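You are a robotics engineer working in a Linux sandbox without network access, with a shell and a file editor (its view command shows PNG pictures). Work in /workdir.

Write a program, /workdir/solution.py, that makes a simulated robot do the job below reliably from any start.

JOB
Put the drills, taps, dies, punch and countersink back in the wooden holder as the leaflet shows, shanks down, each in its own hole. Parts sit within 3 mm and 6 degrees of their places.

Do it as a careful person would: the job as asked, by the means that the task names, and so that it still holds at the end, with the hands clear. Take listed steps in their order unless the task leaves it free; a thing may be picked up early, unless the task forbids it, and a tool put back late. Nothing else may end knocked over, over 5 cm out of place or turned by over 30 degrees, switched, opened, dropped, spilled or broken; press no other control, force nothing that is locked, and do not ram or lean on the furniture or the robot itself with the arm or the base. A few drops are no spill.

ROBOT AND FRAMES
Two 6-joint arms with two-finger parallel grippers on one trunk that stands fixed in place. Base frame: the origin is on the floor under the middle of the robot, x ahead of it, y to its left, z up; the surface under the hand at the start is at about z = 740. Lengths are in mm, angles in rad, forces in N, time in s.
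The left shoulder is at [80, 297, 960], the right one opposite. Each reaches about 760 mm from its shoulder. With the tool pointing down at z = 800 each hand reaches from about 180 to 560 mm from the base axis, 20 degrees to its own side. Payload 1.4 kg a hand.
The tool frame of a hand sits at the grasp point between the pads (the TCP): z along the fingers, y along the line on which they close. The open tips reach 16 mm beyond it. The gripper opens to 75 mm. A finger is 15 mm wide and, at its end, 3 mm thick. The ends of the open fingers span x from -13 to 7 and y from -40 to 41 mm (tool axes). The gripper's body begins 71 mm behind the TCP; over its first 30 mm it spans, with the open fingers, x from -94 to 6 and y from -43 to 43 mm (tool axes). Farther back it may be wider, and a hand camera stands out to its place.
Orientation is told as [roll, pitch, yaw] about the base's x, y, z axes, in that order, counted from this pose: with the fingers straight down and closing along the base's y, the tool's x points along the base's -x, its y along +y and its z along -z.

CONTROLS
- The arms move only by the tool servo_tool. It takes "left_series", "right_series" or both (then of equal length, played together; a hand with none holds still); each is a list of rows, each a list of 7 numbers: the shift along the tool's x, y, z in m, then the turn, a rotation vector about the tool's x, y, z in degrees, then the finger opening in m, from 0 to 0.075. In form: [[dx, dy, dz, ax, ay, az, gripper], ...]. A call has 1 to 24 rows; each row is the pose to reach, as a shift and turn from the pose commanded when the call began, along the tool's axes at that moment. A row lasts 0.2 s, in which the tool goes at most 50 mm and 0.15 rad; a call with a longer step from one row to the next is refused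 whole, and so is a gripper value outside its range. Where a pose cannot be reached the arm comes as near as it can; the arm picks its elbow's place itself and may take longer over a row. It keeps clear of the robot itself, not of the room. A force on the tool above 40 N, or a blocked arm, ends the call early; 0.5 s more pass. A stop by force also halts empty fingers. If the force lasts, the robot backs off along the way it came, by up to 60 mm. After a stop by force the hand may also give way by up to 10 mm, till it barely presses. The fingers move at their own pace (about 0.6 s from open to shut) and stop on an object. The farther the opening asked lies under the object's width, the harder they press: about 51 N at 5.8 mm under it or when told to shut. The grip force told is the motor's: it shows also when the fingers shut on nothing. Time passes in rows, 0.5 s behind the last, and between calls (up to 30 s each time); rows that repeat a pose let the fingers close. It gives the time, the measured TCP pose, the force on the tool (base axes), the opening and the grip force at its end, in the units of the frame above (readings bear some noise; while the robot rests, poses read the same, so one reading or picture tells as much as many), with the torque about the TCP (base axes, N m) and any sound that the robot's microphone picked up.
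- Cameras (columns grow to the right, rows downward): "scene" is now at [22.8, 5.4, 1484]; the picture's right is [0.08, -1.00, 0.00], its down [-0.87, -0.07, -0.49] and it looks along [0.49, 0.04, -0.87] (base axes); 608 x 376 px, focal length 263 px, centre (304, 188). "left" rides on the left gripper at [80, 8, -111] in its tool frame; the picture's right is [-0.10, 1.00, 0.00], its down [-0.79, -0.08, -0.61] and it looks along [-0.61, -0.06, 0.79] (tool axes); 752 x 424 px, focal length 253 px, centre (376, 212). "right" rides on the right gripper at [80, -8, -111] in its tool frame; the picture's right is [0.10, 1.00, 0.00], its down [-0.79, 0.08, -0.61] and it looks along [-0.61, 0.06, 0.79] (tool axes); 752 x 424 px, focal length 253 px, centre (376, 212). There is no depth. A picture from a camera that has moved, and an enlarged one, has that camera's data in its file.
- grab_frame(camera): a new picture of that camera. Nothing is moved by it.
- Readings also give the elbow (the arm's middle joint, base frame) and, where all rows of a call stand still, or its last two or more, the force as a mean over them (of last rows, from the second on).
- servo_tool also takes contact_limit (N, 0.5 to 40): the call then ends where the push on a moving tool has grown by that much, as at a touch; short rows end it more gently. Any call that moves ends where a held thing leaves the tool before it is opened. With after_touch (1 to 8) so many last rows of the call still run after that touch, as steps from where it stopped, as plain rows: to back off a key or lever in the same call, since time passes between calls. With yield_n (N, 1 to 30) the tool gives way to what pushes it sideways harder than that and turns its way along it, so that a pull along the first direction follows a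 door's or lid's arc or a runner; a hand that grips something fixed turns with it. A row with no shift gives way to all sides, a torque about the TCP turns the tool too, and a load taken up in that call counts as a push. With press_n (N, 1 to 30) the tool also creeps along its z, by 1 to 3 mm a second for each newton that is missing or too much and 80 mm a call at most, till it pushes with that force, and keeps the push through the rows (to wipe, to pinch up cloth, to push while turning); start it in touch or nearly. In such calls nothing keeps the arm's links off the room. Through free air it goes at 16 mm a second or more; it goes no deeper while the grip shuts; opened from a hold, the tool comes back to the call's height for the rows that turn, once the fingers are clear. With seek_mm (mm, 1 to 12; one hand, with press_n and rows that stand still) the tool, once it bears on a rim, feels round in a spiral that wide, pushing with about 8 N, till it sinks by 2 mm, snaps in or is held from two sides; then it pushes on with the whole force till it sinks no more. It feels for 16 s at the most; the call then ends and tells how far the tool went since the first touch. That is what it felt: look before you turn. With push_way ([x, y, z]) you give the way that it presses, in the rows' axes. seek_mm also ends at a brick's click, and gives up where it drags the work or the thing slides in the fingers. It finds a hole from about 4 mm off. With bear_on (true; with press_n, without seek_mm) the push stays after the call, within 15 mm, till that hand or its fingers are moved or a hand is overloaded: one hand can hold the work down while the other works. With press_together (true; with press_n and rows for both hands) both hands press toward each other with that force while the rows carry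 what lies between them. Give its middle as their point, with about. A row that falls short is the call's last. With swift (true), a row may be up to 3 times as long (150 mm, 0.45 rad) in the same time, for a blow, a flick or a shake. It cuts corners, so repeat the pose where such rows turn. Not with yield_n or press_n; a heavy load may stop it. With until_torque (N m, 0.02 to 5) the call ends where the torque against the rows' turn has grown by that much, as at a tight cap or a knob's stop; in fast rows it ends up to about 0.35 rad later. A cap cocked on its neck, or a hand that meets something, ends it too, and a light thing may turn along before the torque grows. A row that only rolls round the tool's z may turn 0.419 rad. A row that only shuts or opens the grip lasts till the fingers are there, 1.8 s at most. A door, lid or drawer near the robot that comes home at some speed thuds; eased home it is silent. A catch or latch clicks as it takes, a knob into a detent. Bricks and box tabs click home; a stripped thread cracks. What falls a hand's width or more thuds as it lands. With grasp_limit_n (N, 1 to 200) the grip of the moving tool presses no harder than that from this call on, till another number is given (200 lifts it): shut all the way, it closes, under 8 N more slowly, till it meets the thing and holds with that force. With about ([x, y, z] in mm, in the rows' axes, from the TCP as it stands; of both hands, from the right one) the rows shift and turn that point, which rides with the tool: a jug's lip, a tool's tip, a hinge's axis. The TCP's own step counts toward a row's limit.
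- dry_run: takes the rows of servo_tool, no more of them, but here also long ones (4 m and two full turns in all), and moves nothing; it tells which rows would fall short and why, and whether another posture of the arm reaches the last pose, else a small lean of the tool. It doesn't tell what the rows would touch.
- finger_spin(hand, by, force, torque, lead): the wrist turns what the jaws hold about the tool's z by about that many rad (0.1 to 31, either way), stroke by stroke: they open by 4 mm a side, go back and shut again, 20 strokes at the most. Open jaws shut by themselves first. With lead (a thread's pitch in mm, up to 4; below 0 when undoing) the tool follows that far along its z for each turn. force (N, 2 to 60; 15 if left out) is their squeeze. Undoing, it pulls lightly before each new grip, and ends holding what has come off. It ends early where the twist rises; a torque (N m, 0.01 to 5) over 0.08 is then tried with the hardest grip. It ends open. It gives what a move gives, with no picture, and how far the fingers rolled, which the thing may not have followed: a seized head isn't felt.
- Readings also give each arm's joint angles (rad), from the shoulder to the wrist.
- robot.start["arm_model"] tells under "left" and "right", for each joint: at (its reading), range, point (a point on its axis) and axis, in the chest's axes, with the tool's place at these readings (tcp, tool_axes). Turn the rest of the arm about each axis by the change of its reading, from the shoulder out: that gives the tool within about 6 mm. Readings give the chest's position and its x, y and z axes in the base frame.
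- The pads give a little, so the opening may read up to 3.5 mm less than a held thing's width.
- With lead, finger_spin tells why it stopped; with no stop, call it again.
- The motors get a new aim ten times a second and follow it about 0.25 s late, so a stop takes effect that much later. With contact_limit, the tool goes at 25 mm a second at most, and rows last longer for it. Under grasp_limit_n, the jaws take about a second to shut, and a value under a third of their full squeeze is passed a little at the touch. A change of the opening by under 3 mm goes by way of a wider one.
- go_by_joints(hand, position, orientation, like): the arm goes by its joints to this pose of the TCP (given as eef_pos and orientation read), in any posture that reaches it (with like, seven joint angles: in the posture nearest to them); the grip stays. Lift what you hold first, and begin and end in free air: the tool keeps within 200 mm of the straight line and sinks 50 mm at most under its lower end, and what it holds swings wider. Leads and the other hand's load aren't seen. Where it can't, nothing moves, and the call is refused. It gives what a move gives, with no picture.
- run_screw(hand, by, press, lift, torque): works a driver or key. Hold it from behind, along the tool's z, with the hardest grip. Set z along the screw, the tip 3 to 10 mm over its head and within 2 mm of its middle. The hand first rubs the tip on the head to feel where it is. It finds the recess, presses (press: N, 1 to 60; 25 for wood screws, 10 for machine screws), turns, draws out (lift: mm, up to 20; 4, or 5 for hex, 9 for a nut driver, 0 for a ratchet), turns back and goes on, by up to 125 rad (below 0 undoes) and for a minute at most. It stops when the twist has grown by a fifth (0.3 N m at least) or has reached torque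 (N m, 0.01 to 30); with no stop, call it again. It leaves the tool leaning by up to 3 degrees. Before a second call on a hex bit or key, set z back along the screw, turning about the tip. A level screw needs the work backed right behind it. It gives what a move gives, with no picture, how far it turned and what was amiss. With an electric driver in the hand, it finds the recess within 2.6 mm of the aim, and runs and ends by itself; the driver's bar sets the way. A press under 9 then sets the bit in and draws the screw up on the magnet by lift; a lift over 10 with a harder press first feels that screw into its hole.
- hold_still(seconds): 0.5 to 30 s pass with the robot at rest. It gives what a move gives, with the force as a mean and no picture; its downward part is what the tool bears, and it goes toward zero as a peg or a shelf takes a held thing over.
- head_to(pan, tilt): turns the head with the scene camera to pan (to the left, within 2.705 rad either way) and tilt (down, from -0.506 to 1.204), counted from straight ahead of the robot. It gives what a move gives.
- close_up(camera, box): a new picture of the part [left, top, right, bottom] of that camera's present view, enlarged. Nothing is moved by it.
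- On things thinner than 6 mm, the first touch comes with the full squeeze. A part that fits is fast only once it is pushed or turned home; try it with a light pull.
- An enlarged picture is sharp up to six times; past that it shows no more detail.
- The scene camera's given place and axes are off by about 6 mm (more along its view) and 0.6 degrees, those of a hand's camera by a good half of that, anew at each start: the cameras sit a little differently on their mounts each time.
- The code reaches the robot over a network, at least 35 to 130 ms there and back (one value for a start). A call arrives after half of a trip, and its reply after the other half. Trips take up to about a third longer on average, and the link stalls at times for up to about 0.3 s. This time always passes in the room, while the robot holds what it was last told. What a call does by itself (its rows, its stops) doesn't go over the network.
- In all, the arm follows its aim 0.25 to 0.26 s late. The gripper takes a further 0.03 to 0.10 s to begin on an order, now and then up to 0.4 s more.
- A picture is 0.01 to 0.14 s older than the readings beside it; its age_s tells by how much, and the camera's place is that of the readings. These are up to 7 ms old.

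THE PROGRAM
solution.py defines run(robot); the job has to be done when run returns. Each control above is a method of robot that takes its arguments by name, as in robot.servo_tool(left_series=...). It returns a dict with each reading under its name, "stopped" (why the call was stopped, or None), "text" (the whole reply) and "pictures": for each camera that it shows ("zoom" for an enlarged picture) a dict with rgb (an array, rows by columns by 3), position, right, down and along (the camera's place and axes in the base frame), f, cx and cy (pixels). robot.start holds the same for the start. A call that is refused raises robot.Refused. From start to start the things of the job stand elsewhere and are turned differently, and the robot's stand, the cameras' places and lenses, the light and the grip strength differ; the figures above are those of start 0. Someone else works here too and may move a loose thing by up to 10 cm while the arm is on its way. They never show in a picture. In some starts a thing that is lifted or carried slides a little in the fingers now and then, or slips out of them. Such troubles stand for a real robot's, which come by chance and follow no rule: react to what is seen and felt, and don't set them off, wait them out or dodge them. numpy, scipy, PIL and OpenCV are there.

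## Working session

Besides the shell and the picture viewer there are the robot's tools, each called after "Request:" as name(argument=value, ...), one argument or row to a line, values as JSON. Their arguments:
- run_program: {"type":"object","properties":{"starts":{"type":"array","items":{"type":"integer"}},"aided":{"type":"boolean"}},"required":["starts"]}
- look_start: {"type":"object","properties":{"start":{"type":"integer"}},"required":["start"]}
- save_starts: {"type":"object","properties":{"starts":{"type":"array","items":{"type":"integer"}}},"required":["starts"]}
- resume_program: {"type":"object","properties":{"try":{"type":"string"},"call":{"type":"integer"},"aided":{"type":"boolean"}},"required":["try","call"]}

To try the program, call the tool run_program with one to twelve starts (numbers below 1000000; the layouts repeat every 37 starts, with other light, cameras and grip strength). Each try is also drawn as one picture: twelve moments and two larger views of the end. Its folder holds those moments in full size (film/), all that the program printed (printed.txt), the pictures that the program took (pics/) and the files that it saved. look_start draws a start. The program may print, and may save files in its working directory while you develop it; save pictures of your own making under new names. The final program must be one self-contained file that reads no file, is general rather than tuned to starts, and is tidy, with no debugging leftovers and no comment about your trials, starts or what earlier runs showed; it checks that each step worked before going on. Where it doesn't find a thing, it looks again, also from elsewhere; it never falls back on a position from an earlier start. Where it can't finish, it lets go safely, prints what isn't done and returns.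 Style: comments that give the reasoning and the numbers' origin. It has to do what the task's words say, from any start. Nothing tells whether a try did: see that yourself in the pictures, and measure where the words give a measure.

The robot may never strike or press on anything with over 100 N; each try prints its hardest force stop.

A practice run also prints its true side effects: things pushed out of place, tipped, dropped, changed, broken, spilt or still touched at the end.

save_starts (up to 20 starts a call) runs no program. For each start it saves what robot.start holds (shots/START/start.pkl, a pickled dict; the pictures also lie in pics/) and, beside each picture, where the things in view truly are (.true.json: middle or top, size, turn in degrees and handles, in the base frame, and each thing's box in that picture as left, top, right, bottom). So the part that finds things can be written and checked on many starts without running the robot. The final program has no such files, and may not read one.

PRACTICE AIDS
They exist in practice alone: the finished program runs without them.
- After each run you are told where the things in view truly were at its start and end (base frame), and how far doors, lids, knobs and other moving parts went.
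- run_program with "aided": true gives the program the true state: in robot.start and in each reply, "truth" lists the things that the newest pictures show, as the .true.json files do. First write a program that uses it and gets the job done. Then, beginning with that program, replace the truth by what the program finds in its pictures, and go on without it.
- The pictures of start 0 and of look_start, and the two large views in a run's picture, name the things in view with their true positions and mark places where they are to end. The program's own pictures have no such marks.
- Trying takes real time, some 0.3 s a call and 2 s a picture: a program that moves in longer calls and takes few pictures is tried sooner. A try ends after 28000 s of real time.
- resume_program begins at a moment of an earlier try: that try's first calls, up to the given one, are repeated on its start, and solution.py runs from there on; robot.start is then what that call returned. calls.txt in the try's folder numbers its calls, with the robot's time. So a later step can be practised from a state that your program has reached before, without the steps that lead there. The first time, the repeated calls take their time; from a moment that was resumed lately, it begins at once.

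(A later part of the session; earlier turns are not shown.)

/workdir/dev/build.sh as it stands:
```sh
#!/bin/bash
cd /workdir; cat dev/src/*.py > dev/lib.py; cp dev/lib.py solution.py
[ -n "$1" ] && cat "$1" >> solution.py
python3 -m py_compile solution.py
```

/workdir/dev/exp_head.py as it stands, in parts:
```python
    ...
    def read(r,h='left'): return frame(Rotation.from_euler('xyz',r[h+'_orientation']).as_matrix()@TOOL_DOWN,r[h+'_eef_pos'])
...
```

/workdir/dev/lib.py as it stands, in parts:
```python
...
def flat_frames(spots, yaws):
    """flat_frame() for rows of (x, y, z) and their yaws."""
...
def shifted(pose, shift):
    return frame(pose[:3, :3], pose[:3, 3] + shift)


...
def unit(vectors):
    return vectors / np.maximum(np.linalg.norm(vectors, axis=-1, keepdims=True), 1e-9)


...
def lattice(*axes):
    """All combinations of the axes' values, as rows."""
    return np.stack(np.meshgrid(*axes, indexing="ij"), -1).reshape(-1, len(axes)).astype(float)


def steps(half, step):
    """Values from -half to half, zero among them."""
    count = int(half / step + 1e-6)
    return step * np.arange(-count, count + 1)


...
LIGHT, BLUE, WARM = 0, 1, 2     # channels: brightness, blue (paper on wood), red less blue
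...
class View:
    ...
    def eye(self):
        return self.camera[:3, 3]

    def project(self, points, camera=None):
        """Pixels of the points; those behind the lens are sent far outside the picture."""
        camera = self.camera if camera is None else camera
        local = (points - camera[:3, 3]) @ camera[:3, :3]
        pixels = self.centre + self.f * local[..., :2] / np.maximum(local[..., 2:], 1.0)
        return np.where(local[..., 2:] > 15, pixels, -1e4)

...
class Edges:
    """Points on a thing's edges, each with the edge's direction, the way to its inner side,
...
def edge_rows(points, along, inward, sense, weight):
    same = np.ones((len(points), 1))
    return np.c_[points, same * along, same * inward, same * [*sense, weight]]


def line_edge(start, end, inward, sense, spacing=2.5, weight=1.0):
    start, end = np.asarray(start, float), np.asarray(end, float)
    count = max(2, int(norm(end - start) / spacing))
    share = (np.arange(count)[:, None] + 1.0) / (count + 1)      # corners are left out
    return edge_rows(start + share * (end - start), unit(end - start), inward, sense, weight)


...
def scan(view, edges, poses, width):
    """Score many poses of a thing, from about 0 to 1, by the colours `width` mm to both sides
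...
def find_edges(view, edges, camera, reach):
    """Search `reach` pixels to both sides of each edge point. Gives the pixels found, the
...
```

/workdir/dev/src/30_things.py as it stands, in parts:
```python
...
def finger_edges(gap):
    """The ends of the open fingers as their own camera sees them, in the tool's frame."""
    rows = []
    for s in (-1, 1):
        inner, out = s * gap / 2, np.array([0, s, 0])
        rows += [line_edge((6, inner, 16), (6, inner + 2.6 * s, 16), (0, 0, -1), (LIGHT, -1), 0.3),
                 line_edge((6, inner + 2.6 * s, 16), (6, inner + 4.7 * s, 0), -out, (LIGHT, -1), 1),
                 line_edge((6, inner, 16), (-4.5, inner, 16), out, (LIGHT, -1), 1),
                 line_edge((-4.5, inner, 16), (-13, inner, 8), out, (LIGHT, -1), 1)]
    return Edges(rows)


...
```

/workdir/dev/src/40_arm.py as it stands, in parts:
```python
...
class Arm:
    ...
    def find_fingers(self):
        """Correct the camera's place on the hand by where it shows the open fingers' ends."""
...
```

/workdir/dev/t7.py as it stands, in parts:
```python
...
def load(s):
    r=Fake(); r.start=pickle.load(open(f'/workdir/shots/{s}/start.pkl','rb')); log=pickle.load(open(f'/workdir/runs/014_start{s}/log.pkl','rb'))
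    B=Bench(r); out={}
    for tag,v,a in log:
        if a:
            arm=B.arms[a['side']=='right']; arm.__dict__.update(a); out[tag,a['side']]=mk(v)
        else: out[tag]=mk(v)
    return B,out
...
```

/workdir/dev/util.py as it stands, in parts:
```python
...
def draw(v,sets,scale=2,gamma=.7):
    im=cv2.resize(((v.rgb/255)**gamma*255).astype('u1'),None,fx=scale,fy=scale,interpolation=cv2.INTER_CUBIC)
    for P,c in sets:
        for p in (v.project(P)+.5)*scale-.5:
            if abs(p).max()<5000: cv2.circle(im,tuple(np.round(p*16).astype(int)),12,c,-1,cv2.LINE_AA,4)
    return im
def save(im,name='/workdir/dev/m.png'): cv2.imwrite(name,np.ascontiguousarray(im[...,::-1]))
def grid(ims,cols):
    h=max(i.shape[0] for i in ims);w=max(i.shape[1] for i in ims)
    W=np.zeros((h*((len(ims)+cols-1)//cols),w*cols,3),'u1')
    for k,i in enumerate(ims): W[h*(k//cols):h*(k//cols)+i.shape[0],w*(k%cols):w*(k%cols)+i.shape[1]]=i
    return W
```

```bash
cd /workdir && cat dev/src/40_arm.py
```

```text
# ---------------------------------------------------------------------------------------
# An arm: its kinematics, the error of its readings, and moves that allow for its friction
# ---------------------------------------------------------------------------------------

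JOINTS = [0, 1, 3, 4, 5, 6]     # the third of the seven listed joints is a dummy
# How far each joint trails its aim when it has been moving (rad), from slow ramps up and down.
# The shoulder's share grows with its load, so it is given per 500 mm of reach.
TRAIL = np.array([0.0045, 0.018, 0.008, 0.006, 0.008, 0.009])
ROW_MM, ROW_RAD = 32.0, 0.10    # under the limits of a row, with room for the trail
# The readings are off by some degrees in the joints, and the holder's place, from which all
# else is counted, by a centimetre or two.
FIRST_SPREAD = np.diag([0.03, 0.02, 0.02, 0.04, 0.04, 0.03, 15, 15, 5]) ** 2


class Arm:
    """The true pose is taken as that of the read joint angles plus six offsets, and a shift of
    the arm's base. These nine errors are a Kalman state which every picture corrects."""

    def __init__(self, robot, side):
        self.robot, self.side = robot, side
        start = robot.start
        model = start["arm_model"][side]
        chest = frame(np.array(start["chest axes"]).T, start["chest position"])
        self.home = np.array(model["at"])[JOINTS]
        self.limits = np.array(model["range"])[JOINTS]
        self.limits[2, 0] = 0.4         # a straighter elbow adds no reach and steers badly
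        self.points = carry(chest, np.array(model["point"])[JOINTS])
        self.axes = unit(np.array(model["axis"])[JOINTS] @ chest[:3, :3].T)
        self.tool = chest @ frame(Rotation.from_matrix(np.array(model["tool_axes"]).T).as_matrix(),
                                  model["tcp"])
        self.base = self.points[0]
        self.error, self.spread = np.zeros(9), FIRST_SPREAD.copy()
        self.angles = self.home.copy()
        self.take(start)
        self.aim = self.angles.copy()   # joint angles of the commanded pose
        self.opening = self.gap
        self.mount = self.told_mount = inverse(self.told) @ View(start["pictures"][side]).camera
        self.load = self.hold = None    # the part in the fingers, and its pose in the tool's frame

    def forward(self, angles):
        """The tool's pose and its Jacobian."""
        axes, origin = np.eye(3), np.zeros(3)
        ways, pivots = np.empty((6, 3)), np.empty((6, 3))
        for i, angle in enumerate(angles - self.home):
            ways[i], pivots[i] = axes @ self.axes[i], axes @ self.points[i] + origin
            axes = axes @ turn(self.axes[i] * angle)
            origin = pivots[i] - axes @ self.points[i]
        pose = frame(axes, origin) @ self.tool
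        return pose, np.vstack([np.cross(ways, pose[:3, 3] - pivots).T, ways.T])

    def backward(self, pose, guess):
        """Joint angles for a pose by damped Newton steps, and whether they reach it."""
        angles, scale = np.array(guess, float), np.array([1, 1, 1, 250, 250, 250])
        for _ in range(20):
            now, slopes = self.forward(angles)
            miss = np.r_[pose[:3, 3] - now[:3, 3],
                         cv2.Rodrigues(pose[:3, :3] @ now[:3, :3].T)[0][:, 0]] * scale
            if norm(miss) < 0.02:
                return angles, True
            slopes = slopes * scale[:, None]
            step = np.linalg.solve(slopes.T @ slopes + 4 * np.eye(6), slopes.T @ miss)
            angles += step * min(1, 0.5 / np.abs(step).max())
            angles[2] = max(angles[2], 0.25)        # keeps the elbow up
        return angles, False

    def heading_to(self, point):
        """The direction from the arm's base to a point, in degrees."""
        return np.degrees(bearing(point - self.base))

    def angles_for(self, pose, guess=None):
        """The readings at which the tool truly is at pose, and the room left to the joints'
        ends (rad; negative if it cannot be reached)."""
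        if guess is None:
            swing = np.radians(self.heading_to(pose[:3, 3]) - self.heading_to(self.tool[:3, 3]))
            guess = np.array([self.home[0] + self.axes[0, 2] * swing, 0.7, 1.2, 1.0, np.pi / 2, 0.0])
        angles, reached = self.backward(shifted(pose, -self.error[6:]), guess + self.error[:6])
        angles -= self.error[:6]
        room = min((angles - self.limits[:, 0]).min(), (self.limits[:, 1] - angles).min())
        return angles, room if reached else -1.0

    def pose(self, error=None):
        """Where the tool truly is."""
        error = self.error if error is None else error
        return shifted(self.forward(self.angles + error[:6])[0], error[6:])

    def camera(self, error=None):
        return self.pose(error) @ self.mount

    def note(self, told, guess):
        """Note a reading of the pose, which tells the joint angles finer than they are read."""
        angles = self.backward(told, guess)[0]
        # The offsets drift with posture and load, and backlash shifts them at each reversal.
        moved = np.abs(angles - self.angles)
        drift = 0.003 * min(1.0, moved.max() / 0.01) + 0.01 * np.minimum(moved, 1.0)
        self.spread[:6, :6] += np.diag(drift ** 2)
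        self.told, self.angles = told, angles

    def take(self, reply):
        side = self.side
        axes = Rotation.from_euler("xyz", reply[side + "_orientation"]).as_matrix() @ TOOL_DOWN
        self.note(frame(axes, reply[side + "_eef_pos"]), np.array(reply[side + "_joint angles"])[JOINTS])
        self.gap = reply[side + "_finger_gap"]
        self.force = np.array(reply[side + "_force"])
        self.stopped = reply["stopped"]

    def trail(self):
        reach = norm((self.told[:3, 3] - self.base)[:2])
        return TRAIL * [1, np.clip(reach / 500, 0.5, 1.3), 1, 1, 1, 1]

    def play(self, aims, opening=None, **options):
        """Send joint aims as rows of servo_tool."""
        self.opening = self.opening if opening is None else opening
        begin = inverse(self.forward(self.aim)[0])
        moves = [begin @ self.forward(aim)[0] for aim in aims]
        rows = [[*(move[:3, 3] / 1000).tolist(), *np.degrees(turn_vector(move[:3, :3])).tolist(),
                 float(np.clip(self.opening, 0, 75)) / 1000] for move in moves]
        self.take(self.robot.servo_tool(**{self.side + "_series": rows}, **options))
        self.aim = aims[-1].copy()

    def move(self, *targets, opening=None, row_mm=ROW_MM, touching=False, **options):
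        """Take the tool on straight lines through the true poses `targets`. Each joint is aimed
        ahead by its trail, in the direction in which it is going. False if it was stopped."""
        trail = self.trail()
        lead = np.clip(self.aim - self.angles, -trail, trail)
        angles, turning_point, aims = self.angles, self.angles.copy(), []
        going = np.zeros(6)
        for pose in poses_along([self.pose(), *targets], row_mm):
            angles = self.angles_for(pose, angles)[0]
            change = angles - turning_point
            moves = np.abs(change) > 0.0015         # less than that is lost in stick and slip
            going = np.where(moves, np.sign(change), going)
            turning_point = np.where(moves, angles, turning_point)
            aims.append(angles + np.where(going != 0, going * trail, lead))
        for first in range(0, len(aims), 24):
            self.play(aims[first:first + 24], opening, **options)
            if self.stopped:
                self.aim = self.angles.copy()
                return False
        if not touching:
            # The commanded pose cannot be read. In free air a joint that has moved lies about
            # its trail behind it, which keeps the estimate from wandering.
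            self.aim += 0.6 * np.abs(going) * (self.angles + going * trail - self.aim)
            self.aim = np.clip(self.aim, self.angles - 1.8 * trail, self.angles + 1.8 * trail)
        return True

    def grip(self, opening, rows=2, **options):
        self.play([self.aim] * rows, opening, **options)

    def picture(self, at=None, zoom=1):
        """A view from this hand's camera, enlarged round the point `at`, placed as well as known."""
        if zoom == 1:
            view = View(self.robot.grab_frame(camera=self.side)["pictures"][self.side])
        else:
            whole = View(self.robot.start["pictures"][self.side])
            size = np.round(whole.size / zoom)
            corner = np.clip(np.round(whole.project(at, self.camera()) - size / 2), 0, whole.size - size)
            box = [int(value) for value in (*corner, *(corner + size))]
            view = View(self.robot.close_up(camera=self.side, box=box)["pictures"]["zoom"])
        self.note(view.camera @ inverse(self.told_mount), self.angles)      # it may have crept
        view.camera = self.camera()
        return view

    def find_fingers(self):
        """Correct the camera's place on the hand by where it shows the open fingers' ends."""
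        view = self.picture(carry(self.pose(), (0, 0, 16)), 4)
        view.camera, edges = self.mount, finger_edges(self.gap)
        shifts = lattice(steps(10, 1), steps(10, 1), steps(8, 2)) @ self.mount[:3, :3].T
        guess = shifts[np.argmax(scan(view, edges, flat_frames(shifts, 0), 1.0))]
        shift, _, shares = fit_edges(view, [edges], lambda shift: [shifted(self.mount, -shift)], np.zeros(3),
                                     np.eye(3) / 4 ** 2, (7, 4, 3), [shifted(self.mount, -guess)])
        if shares[0] > 0.6:
            self.mount = shifted(self.mount, -shift)
        return shares[0] > 0.6


def poses_along(corners, row_mm):
    """Poses on the straight lines from the first of the corners through the others."""
    poses = []
    for start, end in zip(corners, corners[1:]):
        step = offset(start, end)
        count = int(np.ceil(max(norm(step[:3]) / row_mm, norm(step[3:]) / ROW_RAD, 1)))
        poses += [nudged(start, step * i / count) for i in range(1, count + 1)]
    return poses
```

```bash
cd /workdir && cat dev/src/50_bench.py
```

```text
# ---------------------------------------------------------------------------------------
# The bench: where everything is, kept up to date from pictures
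# ---------------------------------------------------------------------------------------

def peaks(poses, scores, count, apart):
    """The best poses, at least `apart` mm from each other, with their scores."""
    scores, found = scores.copy(), []
    for _ in range(count):
        best = np.argmax(scores)
        found.append((scores[best], poses[best]))
        scores[np.linalg.norm(poses[:, :2, 3] - poses[best, :2, 3], axis=1) < apart] = -np.inf
    return found


def poses_round(pose, half, step, yaws=(0.0,), pivot=(0, 0, 0)):
    """Poses shifted on the level by up to `half` and turned by `yaws` (degrees) about pivot."""
    grid = lattice(steps(half, step), steps(half, step), [0], np.radians(yaws))
    return pose @ flat_frames(grid[:, :3] + pivot, grid[:, 3]) @ frame(None, -np.asarray(pivot))


def aim_camera(view, edges, width, turns, rolls=(0.0,), advances=(0.0,)):
    """Turn the view's camera, and shift it toward the edges (base frame), to where they suit."""
    toward = unit(edges.points.mean(axis=0) - view.eye)
    side = unit(np.cross(toward, view.camera[:3, 1]))
    grid = lattice(turns, turns, rolls, advances)
    moves = np.tile(np.eye(4), (len(grid), 1, 1))
    moves[:, :3, :3] = Rotation.from_rotvec(grid[:, :3] @ [side, np.cross(toward, side), toward]).as_matrix()
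    moves[:, :3, 3] = view.eye - moves[:, :3, :3] @ view.eye + grid[:, 3:] * toward
    view.camera = inverse(moves[np.argmax(scan(view, edges, moves, width))]) @ view.camera


def reaches(view, first):
    """Search widths for fit_edges(), from `first` pixels of a plain picture down."""
    return np.geomspace(first * view.f / 253, 1.5 + view.f / 1000, 4)


class Bench:
    """The base frame is pinned to the holder, which is screwed down: once it is found, each
    picture of it corrects an arm, and the other things are placed from there."""

    def __init__(self, robot):
        self.robot = robot
        self.arms = [Arm(robot, "left"), Arm(robot, "right")]
        self.parts = make_parts()
        self.holder, self.rack = Holder(self.parts), Rack(self.parts)
        self.leaflet, self.surroundings = Leaflet(), Surroundings()

    def things(self):
        """All whose pose is known."""
        self.surroundings.pose = self.holder.pose
        for part in self.parts:
            if part.place == "rack":
                part.pose = self.rack.pose @ frame(None, part.slot)
        for arm in self.arms:
            if arm.load:
                arm.load.pose = arm.pose() @ arm.hold
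        everything = (self.surroundings, self.leaflet, self.holder, self.rack, *self.parts)
        return [thing for thing in everything if thing.pose is not None]

    def seat_of(self, part):
        """The mouth of the part's hole."""
        return carry(self.holder.pose, part.seat)

    # --- what stands in the way ---

    def in_sight(self, eye, points, but=None):
        """Which points no gripper hides from the eye, nor any thing but the one named."""
        bodies = [(thing.pose, thing.solids, 0.5) for thing in self.things()[1:] if thing is not but]
        for arm in self.arms:
            own = norm(arm.camera()[:3, 3] - eye) < 30      # a camera's housing is behind it
            bodies.append((arm.pose(), gripper_solids(round(arm.gap))[:11 if own else None], 1.5))
        free = np.ones(len(points), bool)
        for pose, solids, margin in bodies:
            back = inverse(pose)
            for solid in solids:
                free &= ~solid.hides(carry(back, eye), carry(back, points), margin)
        return free

    def visible(self, view, thing, pose=None):
        """The thing's edges that the view should show, in the thing's frame."""
        pose = thing.pose if pose is None else pose
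        edges = thing.edges(carry(inverse(pose), view.eye))
        edges = edges.only(view.shows(view.project(carry(pose, edges.points))))
        return edges.only(self.in_sight(view.eye, carry(pose, edges.points), thing))

    def clearance(self, points, enough, but=()):
        """The least distance of the points from all things but those named, up to `enough`."""
        for thing in self.things():
            if thing not in but:
                local = carry(inverse(thing.pose), points)
                enough = min(solid.clearance(local, max(enough, 0)) for solid in thing.solids) \
                    if enough >= 0 else enough
        return enough

    # --- looking ---

    def look(self, arm, at=None, zoom=1):
        """Take a picture with the arm's camera and correct the arm by what it shows."""
        view = arm.picture(at, zoom)
        view.anchors = self.orient(arm, view) or self.orient(arm, view, lost=True)
        return view

    def orient(self, arm, view, lost=False):
        """Fit the arm's error to the holder and the rack; gives those that were recognised.
        If the arm is lost, the search is wide and goes by the holder alone."""
        view.camera, spread = arm.camera(), arm.spread
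        if lost:
            self.cover_grippers(view)
            rim = self.holder.outline().placed(self.holder.pose)
            if view.shows(view.project(rim.points)).mean() < 0.4:
                return []
            aim_camera(view, rim, 9, steps(0.16, 0.02), steps(0.09, 0.03))
            spread = spread + FIRST_SPREAD
        known = [self.holder] + [self.rack] * (self.rack.pose is not None and not lost)
        seen = [(thing, self.visible(view, thing)) for thing in known]
        seen = [(thing, edges) for thing, edges in seen if len(edges) >= 30]
        if not seen:
            view.camera = arm.camera()
            return []
        anchors, models = zip(*seen)
        both = Edges([edges.placed(thing.pose).rows for thing, edges in seen]).thinned(160)
        if lost:
            aim_camera(view, both, 3.5, steps(0.03, 0.01), steps(0.03, 0.015), steps(30, 10))
        else:
            aim_camera(view, both, 2.5, steps(0.036, 0.006))

        def place(values):
            camera = arm.camera(values[:9])
            return [inverse(nudged(thing.pose, values[9:]) if thing is self.rack else thing.pose) @ camera
                    for thing in anchors]

        rack_spread = self.rack.spread if self.rack in anchors else doubt(0.01)
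        values, spread, shares = fit_edges(
            view, models, place, np.r_[arm.error, np.zeros(6)], np.linalg.inv(block_diag(spread, rack_spread)),
            reaches(view, 6 if lost else 4), [inverse(thing.pose) @ view.camera for thing in anchors])
        trace("orient", arm.side, lost, [len(m) for m in models], shares, offset(arm.pose(), arm.pose(values[:9])), values[9:11])
        anchors = [thing for thing, share in zip(anchors, shares) if share > 0.45]
        if anchors:
            arm.error, arm.spread = values[:9], spread[:9, :9]
        if self.rack in anchors:
            self.rack.pose = nudged(self.rack.pose, values[9:])
            self.rack.spread = spread[9:, 9:] + doubt(0.3, yaw=0.002)
        view.camera = arm.camera()
        return anchors

    def cover_grippers(self, view):
        for arm in self.arms:
            own = norm(arm.camera()[:3, 3] - view.eye) < 30
            for corners in gripper_blocks(arm.gap)[:11 if own else None]:
                view.cover(carry(arm.pose(), corners.reshape(-1, 3)))

    def measure(self, view, thing, pose, spread, guess=None, first=4):
        """Fit a thing, thought to be at pose, to a view whose camera is known. Gives its new
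        pose and covariance, the share of its visible edges that were met, and the share of
        its edges that are visible."""
        guess = pose if guess is None else guess
        edges = self.visible(view, thing, guess)
        if len(edges) < 8:
            return pose, spread, 0.0, 0.0
        step, spread, shares = fit_edges(
            view, [edges], lambda step: [inverse(nudged(pose, step)) @ view.camera], np.zeros(6),
            np.linalg.inv(spread), reaches(view, first), [inverse(guess) @ view.camera])
        whole = thing.edges(carry(inverse(guess), view.eye)).weight.sum()
        return nudged(pose, step), spread, shares[0], edges.weight.sum() / whole

    # --- finding ---

    def holder_candidates(self, view):
        """Likely poses of the holder with their scores: within the arms' reach, its front
        toward the robot."""
        grid = lattice(np.arange(250, 751, 8), np.arange(-150, 501, 8), [BENCH_Z], np.radians(steps(72, 4)))
        poses = flat_frames(grid[:, :3], grid[:, 3])
        middle = ((HOLDER_FRONT + HOLDER_BACK) / 2, (HOLDER_LEFT + HOLDER_RIGHT) / 2, 0)
        found = []
        for _, pose in peaks(poses, scan(view, self.holder.outline(), poses, 9), 5, 25):
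            near = poses_round(pose, 24, 3, steps(8, 1), middle)
            edges = self.holder.edges(carry(inverse(pose), view.eye)).thinned(200)
            found += peaks(near, scan(view, edges, near, 3.5), 1, 0)
        return found

    def find_leaflet(self, views):
        """It stands behind the holder, about square to it."""
        grid = lattice(np.arange(55, 160, 4), np.arange(-220, 20, 4), [0], np.radians(steps(10, 1)))
        poses = self.holder.pose @ flat_frames(grid[:, :3], grid[:, 3])
        scores = sum(scan(view, self.leaflet.edges(None), poses, 5) for view in views)
        score, pose = peaks(poses, scores, 1, 0)[0]
        trace("leaflet", score)
        if score > 0.3:
            self.leaflet.pose = pose
        return score > 0.3

    def find_rack(self, view):
        """Search the bench to the left of the holder, or round the rack's last place."""
        rack, last = self.rack, self.rack.pose
        self.cover_grippers(view)
        if last is None:
            poses = poses_round(self.holder.pose @ frame(None, (-50, 190, 0)), 170, 5, steps(90, 3))
        else:
            poses = poses_round(last, 130, 5, steps(45, 3))
        found = []
        for _, rough in peaks(poses, scan(view, rack.marks(None), poses, 4), 4, 12):
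            near = poses_round(rough, 6, 1.5, steps(3, 1))
            rough = near[np.argmax(scan(view, rack.marks(None), near, 2))]
            # Its outline looks alike from both ends; the parts in it tell them apart.
            for flip in (0, np.pi)[:2 if last is None else 1]:
                rack.pose = rough @ flat_frame(0, 0, 0, flip)
                pose, spread, share, shown = self.measure(view, rack, rack.pose, doubt(4, yaw=0.03))
                rack.pose = pose
                standing = [self.measure(view, part, part.pose, doubt(0.7), first=2)[2:]
                            for part in self.things() if getattr(part, "place", None) == "rack"]
                found.append((share + sum(a * b for a, b in standing) / 9, share, shown, pose, spread))
        trace("rack", *[np.array(f[:3]) for f in found])
        _, share, shown, pose, spread = max(found, key=lambda entry: entry[0] * min(entry[2], 0.4))
        good = share > 0.55 and shown > 0.3
        rack.pose, rack.spread = (pose, spread + doubt(1, yaw=0.005)) if good else (last, rack.spread)
        return good

    def free_spots(self, step, margin, but=None):
        """A grid over our part of the bench, without what lies within `margin` of a thing."""
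        spots = carry(self.holder.pose, lattice(np.arange(-290, 225, step), np.arange(-500, 400, step), [0]))
        for thing in self.things()[1:]:
            if thing is not but and getattr(thing, "place", "bench") == "bench":
                local = carry(inverse(thing.pose), spots + 2 * UP)
                for solid in thing.solids:
                    local = local[keep := (local @ solid.normals.T + solid.levels).max(axis=1) > margin]
                    spots = spots[keep]
        return spots

    def find_standing(self, view, parts):
        """Look for dies or the countersink standing on the bench. Notes those that are found."""
        self.cover_grippers(view)
        spots = self.free_spots(3, 4)
        spots = spots[view.shows(view.project(spots)) & (np.linalg.norm(spots - view.eye, axis=1) < 700)]
        if not len(spots):
            return
        poses = flat_frames(spots, bearing(spots - view.eye))       # the eye lies toward their -x
        found = []
        for part in parts:
            scores = scan(view, part.marks(np.array([-1000.0, 0, 1000])), poses, 2.5)
            for score, rough in peaks(poses, scores, 6, 15):
                if score > 0.35:
                    pose, _, share, shown = self.measure(view, part, rough, doubt(3), first=3)
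                    trace("standing", part.name, carry(inverse(self.holder.pose), pose[:3, 3]), np.array([score, share, shown]))
                    if share > 0.6 and shown > 0.55:
                        found.append((score + share, part, pose))
        for _, part, pose in sorted(found, key=lambda entry: -entry[0]):
            taken = any(other.place == "bench" and norm(other.pose[:3, 3] - pose[:3, 3]) < 20
                        for other in self.parts)
            if part.place is None and not taken:
                part.place, part.pose = "bench", pose
```

View /workdir/start0/pics/000_scene.png

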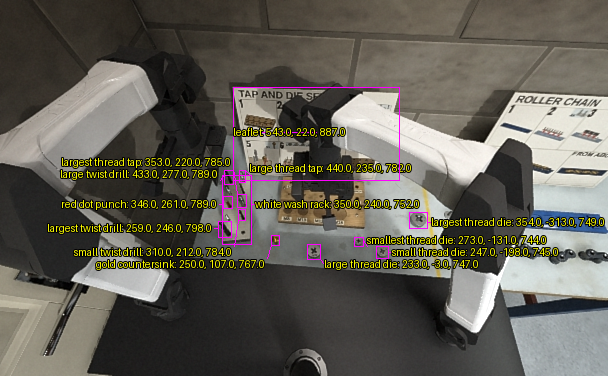

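```bash
cd /workdir && cat dev/t7.py dev/util.py dev/t9.py; ls dev; ls runs | tail -20; ls dev/*.py | wc -l
```

```text
from util import *
import time,lib
NAMES=dict(zip(['M8 die','M10 die','M12 die','M16 die','countersink'],['smallest thread die','small thread die','large thread die','largest thread die','gold countersink']))
def truth(s):
    T={}
    for c in ('scene','left','right'):
        for t in json.load(open(f'/workdir/shots/{s%37}/pics/000_{c}.true.json'))['things']: T[t['name']]=t
    return T
def mk(d):
    v=mkview(d); v.covered=np.zeros(v.rgb.shape[:2],'u1'); return v
class Fake: pass
def load(s):
    r=Fake(); r.start=pickle.load(open(f'/workdir/shots/{s}/start.pkl','rb')); log=pickle.load(open(f'/workdir/runs/014_start{s}/log.pkl','rb'))
    B=Bench(r); out={}
    for tag,v,a in log:
        if a:
            arm=B.arms[a['side']=='right']; arm.__dict__.update(a); out[tag,a['side']]=mk(v)
        else: out[tag]=mk(v)
    return B,out
if __name__=='__main__':
  for s in map(int,sys.argv[2:]) if len(sys.argv)>2 else (0,2,3,6,10,13,14,18,25,27,32,35):
    B,V=load(s); t=time.time(); T=truth(s); lib.TRACE.clear()
    c=B.holder_candidates(V['scene']); sc,B.holder.pose=max(c,key=lambda e:e[0]); o=f'{s} holder {sc:.2f}'
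    views=[]
    for a in B.arms:
        a.picture=lambda *k,a=a:V['fingers',a.side]; m=a.mount; ok=a.find_fingers(); o+=f' fing {ok} {(a.mount-m)[:3,3].round(1)}'
        v=V['wide',a.side]; an=B.orient(a,v,True); views.append(v); o+=f' {len(an)}'
    B.find_leaflet(views)
    for p in B.parts[:9]: p.place='rack'
    ok=B.find_rack(views[0])
    if not ok:
        for p in B.parts[:9]: p.place=None;p.pose=None
    for v in views: B.find_standing(v,[p for p in B.parts[9:] if p.place is None])
    B.things()
    P=[(p.pose[:2,3],T[NAMES[p.name]]['centre'][:2]) for p in B.parts[9:] if p.place]+([(B.parts[0].pose[:2,3],T['largest twist drill']['centre'][:2]),(B.parts[1].pose[:2,3],T['large twist drill']['centre'][:2])] if ok else [])
    A,C=np.array(P).transpose(1,0,2); a0,c0=A.mean(0),C.mean(0); th=np.arctan2(np.cross(A-a0,C-c0).sum(),((A-a0)*(C-c0)).sum()); R=turn([0,0,th])[:2,:2]; f=lambda p:(p-a0)@R.T+c0
    o+=f' rack {ok} missing {[p.name for p in B.parts[9:] if not p.place]} err {np.linalg.norm(f(A)-C,axis=1).round(1)}'
    if 'leaflet' in T and B.leaflet.pose is not None: o+=f" leaf {(f(carry(B.leaflet.pose,(60.5,0,0))[:2])-T['leaflet']['centre'][:2]).round()} {np.degrees(bearing(B.leaflet.pose[:3,0])+th)-90-T['leaflet']['yaw']:.0f}"
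    print(o,round(time.time()-t))
    for l in lib.TRACE:
        if l.split()[0] in sys.argv[1].split(','): print('   ',l)
import sys,pickle,json
sys.path.insert(0,'/workdir/dev')
from lib import *
np.set_printoptions(linewidth=200,suppress=True,precision=2)
def mkview(d):
    v=View.__new__(View); v.__dict__.update(d); v.rgb=v.rgb.astype('f4')
    smooth = cv2.GaussianBlur(v.rgb, (0, 0), 0.7)
    v.channels = np.dstack([smooth.mean(axis=2), smooth[..., 2], smooth[..., 0] - smooth[..., 2]])
    return v
def draw(v,sets,scale=2,gamma=.7):
    im=cv2.resize(((v.rgb/255)**gamma*255).astype('u1'),None,fx=scale,fy=scale,interpolation=cv2.INTER_CUBIC)
    for P,c in sets:
        for p in (v.project(P)+.5)*scale-.5:
            if abs(p).max()<5000: cv2.circle(im,tuple(np.round(p*16).astype(int)),12,c,-1,cv2.LINE_AA,4)
    return im
def save(im,name='/workdir/dev/m.png'): cv2.imwrite(name,np.ascontiguousarray(im[...,::-1]))
def grid(ims,cols):
    h=max(i.shape[0] for i in ims);w=max(i.shape[1] for i in ims)
    W=np.zeros((h*((len(ims)+cols-1)//cols),w*cols,3),'u1')
    for k,i in enumerate(ims): W[h*(k//cols):h*(k//cols)+i.shape[0],w*(k%cols):w*(k%cols)+i.shape[1]]=i
    return W
from t7 import *
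from scipy.optimize import least_squares
def fe(gap,q):
    rows=[]
    for s in (-1,1):
        inner,out=s*(gap/2+q[4]),np.array([0,s,0])
        rows+=[line_edge((6,inner+.4*s,16),(6,inner+2.4*s,16),(0,0,-1),(LIGHT,-1),.3),
               line_edge((6,inner+q[0]*s,15),(6,inner+q[1]*s,0),-out,(LIGHT,-1),.99),
               line_edge((5,inner,15.5),(-3.5,inner,15.5),out,(LIGHT,-1),.99),
               line_edge((q[2],inner,14),(q[3],inner,6),out,(LIGHT,-1),20)[:1],]
        rows[-1]=edge_rows(np.linspace((q[2],inner,14),(q[3],inner,6),10),unit(np.array([-1,0,-1.])),out,(LIGHT,-1),1)
    return Edges(rows)
D=[]
for s in (0,2,3,6,10,13,14,18,25,27,32,35):
    B,V=load(s)
    for a in B.arms:
        v=V['fingers',a.side]; v.camera=a.mount; E=fe(a.gap,[2.7,4.7,-6.5,-15,0])
        sh=lattice(steps(10,1),steps(10,1),steps(16,2))@a.mount[:3,:3].T
        D.append([a,v,sh[np.argmax(scan(v,E,flat_frames(sh,0),1.))]])
q=np.array([2.7,4.7,-6.5,-15,0])
for reach in (10,6,4,3):
    hits=[find_edges(v,fe(a.gap,q),shifted(a.mount,-x),reach) for a,v,x in D]
    def res(p):
        r=[]
        for (a,v,_),h,x in zip(D,hits,p[5:].reshape(-1,3)):
            r+=[np.sum((v.project(fe(a.gap,p[:5]).points,shifted(a.mount,-x))-h[0])*h[1],1)*np.sqrt(h[3]),x/4]
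        return np.concatenate(r)
    p=least_squares(res,np.r_[q,np.ravel([d[2] for d in D])],loss='soft_l1',f_scale=.7).x; q=p[:5]
    for d,x in zip(D,p[5:].reshape(-1,3)): d[2]=x
    X=p[5:].reshape(-1,3); print(q,np.median(abs(res(p))),X.mean(0),X.std(0),(X@D[0][0].mount[:3,:3]).std(0))
print([round(h[3].mean(),2) for h in hits])
B,V=load(6); a=B.arms[1]; save(draw(V['fingers','right'],[],4,.8)[380:740,1000:1520])
__pycache__
ba0.py
ba1.py
ba2.py
build.sh
cams.py
exp1.py
exp2.py
exp3.py
exp_head.py
find0.py
grip0.py
holders.json
holders2.json
id0.py
id1.py
kin0.py
layouts.py
lib.py
log22.pkl
log22b.pkl
m.png
m0.png
m1.png
m2.png
meas1.py
meas2.py
meas3.py
mont.py
old_20_things.py
old_30_edges.py
reach1.py
rect1.py
src
t1.py
t2.py
t3.py
t4.py
t5.py
t6.py
t7.py
t8.py
t9.py
util.py
006_start21
007_start15
008_start22
009_start22
010_start22
011_start22
012_start22
013_start22
014_start0
014_start10
014_start13
014_start14
014_start18
014_start2
014_start25
014_start27
014_start3
014_start32
014_start35
014_start6
33
```

```bash
cd /workdir/dev && cat > t9.py <<'E'
from t7 import *
from scipy.optimize import least_squares
def le(a,b,inw,n):
    a=np.array(a,float);b=np.array(b,float)
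    return edge_rows(np.linspace(a,b,n),unit(b-a),inw,(LIGHT,-1),1)
def fe(gap,q):
    rows=[]
    for s in (-1,1):
        inner,out=s*(gap/2+q[4]),np.array([0,s,0])
        rows+=[le((6,inner+.5*s,16),(6,inner+2.1*s,16),(0,0,-1),6),
               le((6,inner+q[0]*s,15),(6,inner+q[1]*s,0),-out,15),
               le((5,inner,q[5]),(-3.5,inner,q[5]),out,9),
               le((q[2],inner,14),(q[3],inner,6),out,10)]
    return Edges(rows)
D=[]
q=np.array([2.7,4.7,-6.5,-15,0,15.5])
for s in (0,2,3,6,10,13,14,18,25,27,32,35):
    B,V=load(s)
    for a in B.arms:
        v=V['fingers',a.side]; v.camera=a.mount; E=fe(a.gap,q)
        sh=lattice(steps(10,1),steps(10,1),steps(16,2))@a.mount[:3,:3].T
        D.append([a,v,sh[np.argmax(scan(v,E,flat_frames(sh,0),1.))]])
for reach in (10,6,4,3):
    hits=[find_edges(v,fe(a.gap,q),shifted(a.mount,-x),reach) for a,v,x in D]
    def res(p):
        r=[]
        for (a,v,_),h,x in zip(D,hits,p[6:].reshape(-1,3)):
            r+=[np.sum((v.project(fe(a.gap,p[:6]).points,shifted(a.mount,-x))-h[0])*h[1],1)*np.sqrt(h[3]),x/4]
        return np.concatenate(r+[[(p[4])*3,(p[5]-15.5)*1]])
    p=least_squares(res,np.r_[q,np.ravel([d[2] for d in D])],loss='soft_l1',f_scale=.7).x; q=p[:6]
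    for d,x in zip(D,p[6:].reshape(-1,3)): d[2]=x
    X=p[6:].reshape(-1,3); print(q,np.median(abs(res(p))),X.mean(0),X.std(0),(X@D[0][0].mount[:3,:3]).std(0))
print([round(h[3].mean(),2) for h in hits])
ims=[]
for k in (6,7,13,21):
    a,v,x=D[k]; v.camera=shifted(a.mount,-x); ims.append(draw(v,[(fe(a.gap,q).points,(255,0,0))],1,.8))
save(grid(ims,2),'/workdir/dev/m1.png')
E
python3 -W ignore t9.py
```

```text
[  2.84   5.47  -7.47 -14.57   0.12  16.42] 0.2511443138396574 [-0.09  1.14 -0.59] [4.   2.84 4.16] [2.82 2.35 5.28]
[  2.83   5.47  -7.46 -14.66   0.14  16.5 ] 0.2556298050278145 [-0.11  1.13 -0.56] [4.   2.84 4.16] [2.82 2.34 5.28]
[  2.83   5.48  -7.39 -14.6    0.13  16.46] 0.25557614307191356 [-0.12  1.13 -0.55] [4.   2.84 4.16] [2.82 2.34 5.28]
[  2.84   5.48  -7.35 -14.57   0.13  16.44] 0.2546784034183025 [-0.12  1.13 -0.54] [4.   2.84 4.16] [2.82 2.34 5.29]
[np.float64(0.96), np.float64(1.0), np.float64(0.92), np.float64(0.96), np.float64(0.98), np.float64(1.0), np.float64(1.0), np.float64(0.98), np.float64(0.85), np.float64(0.98), np.float64(1.0), np.float64(1.0), np.float64(1.0), np.float64(0.99), np.float64(0.96), np.float64(0.99), np.float64(1.0), np.float64(1.0), np.float64(1.0), np.float64(1.0), np.float64(1.0), np.float64(1.0), np.float64(0.97), np.float64(1.0)]
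```

View /workdir/dev/m1.png

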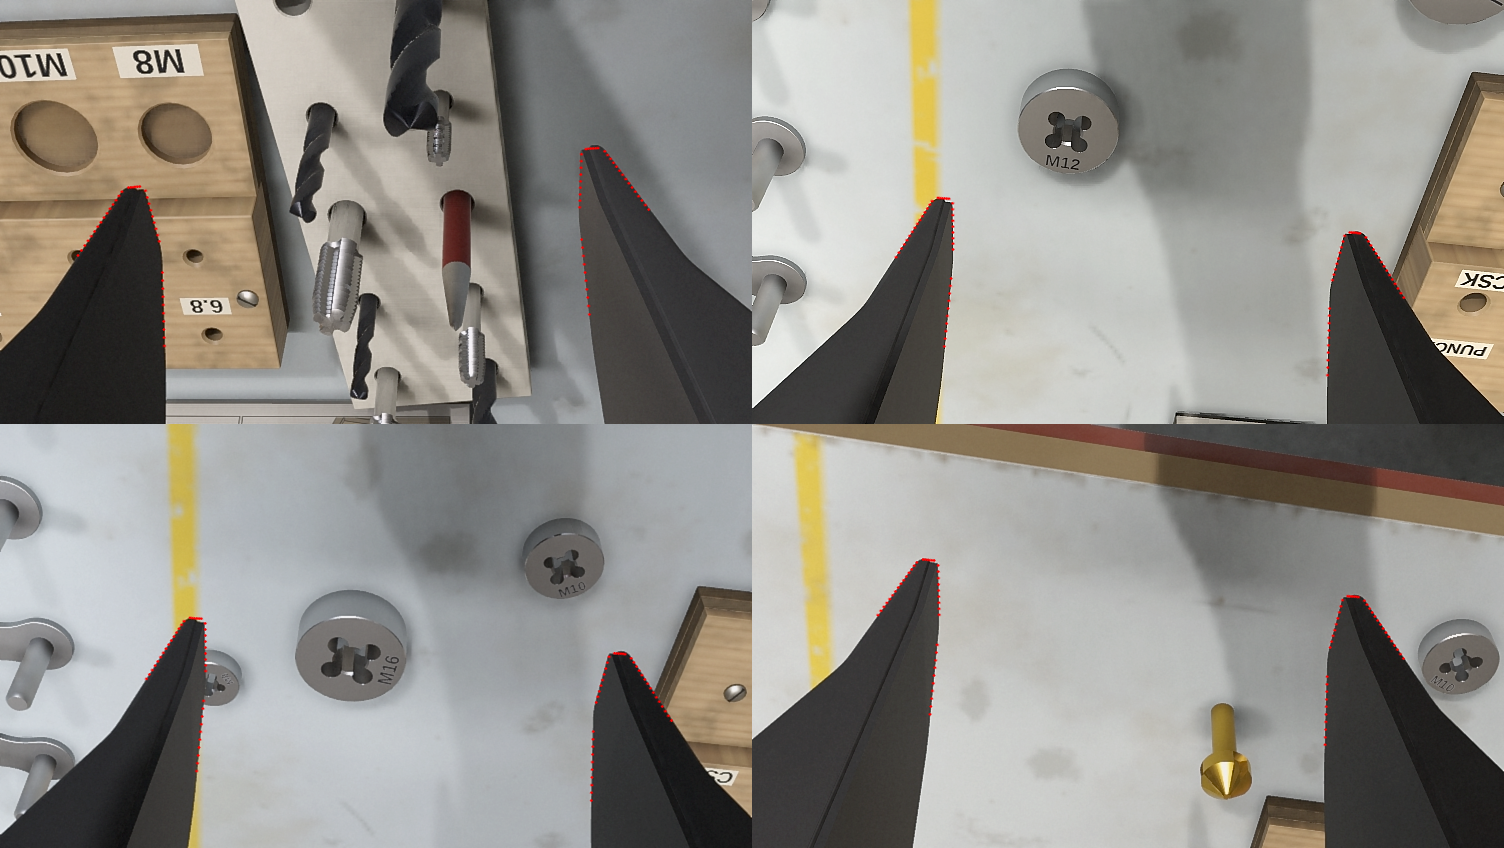

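```bash
cd /workdir/dev && python3 - <<'E'
import re
p='src/30_things.py'; s=open(p).read()
a=s.index("        inner, out = s * gap / 2, np.array([0, s, 0])"); b=s.index("    return Edges(rows)",a)
s=s[:a]+'''        inner, out, dark = s * (gap / 2 + 0.1), np.array([0, s, 0]), (LIGHT, -1)
        rows += [line_edge((6, inner, 16), (6, inner + 2.6 * s, 16), (0, 0, -1), dark, 0.4),
                 line_edge((6, inner + 2.7 * s, 16), (6, inner + 5.5 * s, 0), -out, dark, 1),
                 line_edge((6, inner, 16.4), (-4.5, inner, 16.4), out, dark, 1),
                 line_edge((-6.5, inner, 15), (-15.5, inner, 5), out, dark, 1)]
'''+s[b:]
open(p,'w').write(s)
p='src/40_arm.py'; s=open(p).read()
s=s.replace("steps(10, 1), steps(10, 1), steps(8, 2))","steps(11, 1), steps(11, 1), steps(18, 2))").replace("np.eye(3) / 4 ** 2","np.eye(3) / 5 ** 2")
open(p,'w').write(s)
E
./build.sh; python3 -W ignore - <<'E'
from t7 import *
B,V=load(0); a=B.arms[0]
print(a.points, a.axes, a.tool, a.home)
for s in (0,2,3,6,10,13,14,18,25,27,32,35):
    B,V=load(s)
    for a in B.arms:
        a.picture=lambda *k,a=a:V['fingers',a.side]; print(a.find_fingers(),end=' ')
E
cat exp3.py; cat holders2.json | head -c 400; python3 -c "
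import json;t=json.load(open('/workdir/shots/0/pics/000_scene.true.json'));print(t['things'][0]);print([x['name'] for x in t['things']])"
```

```text
[[  60.12  299.98  919.1 ]
 [  79.92  297.27  960.  ]
 [  90.02  295.86 1223.8 ]
 [ 339.1   261.86 1245.  ]
 [ 378.3   256.55 1171.1 ]
 [ 339.2   261.66 1135.7 ]] [[ 0.    0.   -1.  ]
 [ 0.14  0.99  0.  ]
 [ 0.14  0.99  0.  ]
 [ 0.14  0.99  0.  ]
 [ 0.99 -0.14  0.  ]
 [ 0.    0.01  1.  ]] [[  -1.      0.     -0.    295.2 ]
 [   0.      1.     -0.01  260.58]
 [  -0.     -0.01   -1.   1004.8 ]
 [   0.      0.      0.      1.  ]] [0.14 0.04 1.69 1.41 1.56 0.13]
True True True True True True True True True True True True True True True True True True True True True True False True 
import pickle,sys
np.set_printoptions(linewidth=200,suppress=True,precision=1)
def run(robot):
    arms=[Arm(robot,'left'),Arm(robot,'right')]; log=[]
    def keep(tag,a,v): log.append((tag,dict(v.__dict__,channels=None,rgb=v.rgb.astype('u1')),a and dict(a.__dict__,robot=None,spread=a.spread.copy())))
    for a,s in zip(arms,(1,-1)): a.move(frame(hand_axes(0,5),(290,s*230,970)),opening=60)
    keep('scene',None,View(robot.grab_frame(camera='scene')['pictures']['scene']))
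    for a in arms:
        keep('fingers',a,a.picture(carry(a.pose(),(0,0,16)),4)); keep('wide',a,a.picture())
    pickle.dump(log,open('log.pkl','wb'))
{"0": [403.6177340401168, 81.19191123083463, 0.27887558666846424, 0.5636318483488005], "1": [499.5068733512775, 74.37578375083288, 0.10791203773281355, 0.2946364223883208], "2": [365.00424288158035, 415.8594739397243, 44.87814363914326, 0.8425660705732869], "3": [504.3001709874618, 270.1252483763066, -0.28890605316382845, 0.8283026319541562], "4": [405.0416967209528, 130.1493829566503, -0.62047115{'name': 'smallest twist drill', 'centre': [397.0, 228.0, 782.0], 'size': [7.0, 7.0, 74.0], 'yaw': -80.0, 'tilt': 0, 'foot_top_z': [745.0, 819.0]}
['smallest twist drill', 'smallest thread tap', 'small twist drill', 'small thread tap', 'large twist drill', 'large thread tap', 'largest twist drill', 'largest thread tap', 'red dot punch', 'gold countersink', 'smallest thread die', 'small thread die', 'large thread die', 'largest thread die', 'white wash rack', 'leaflet']
```

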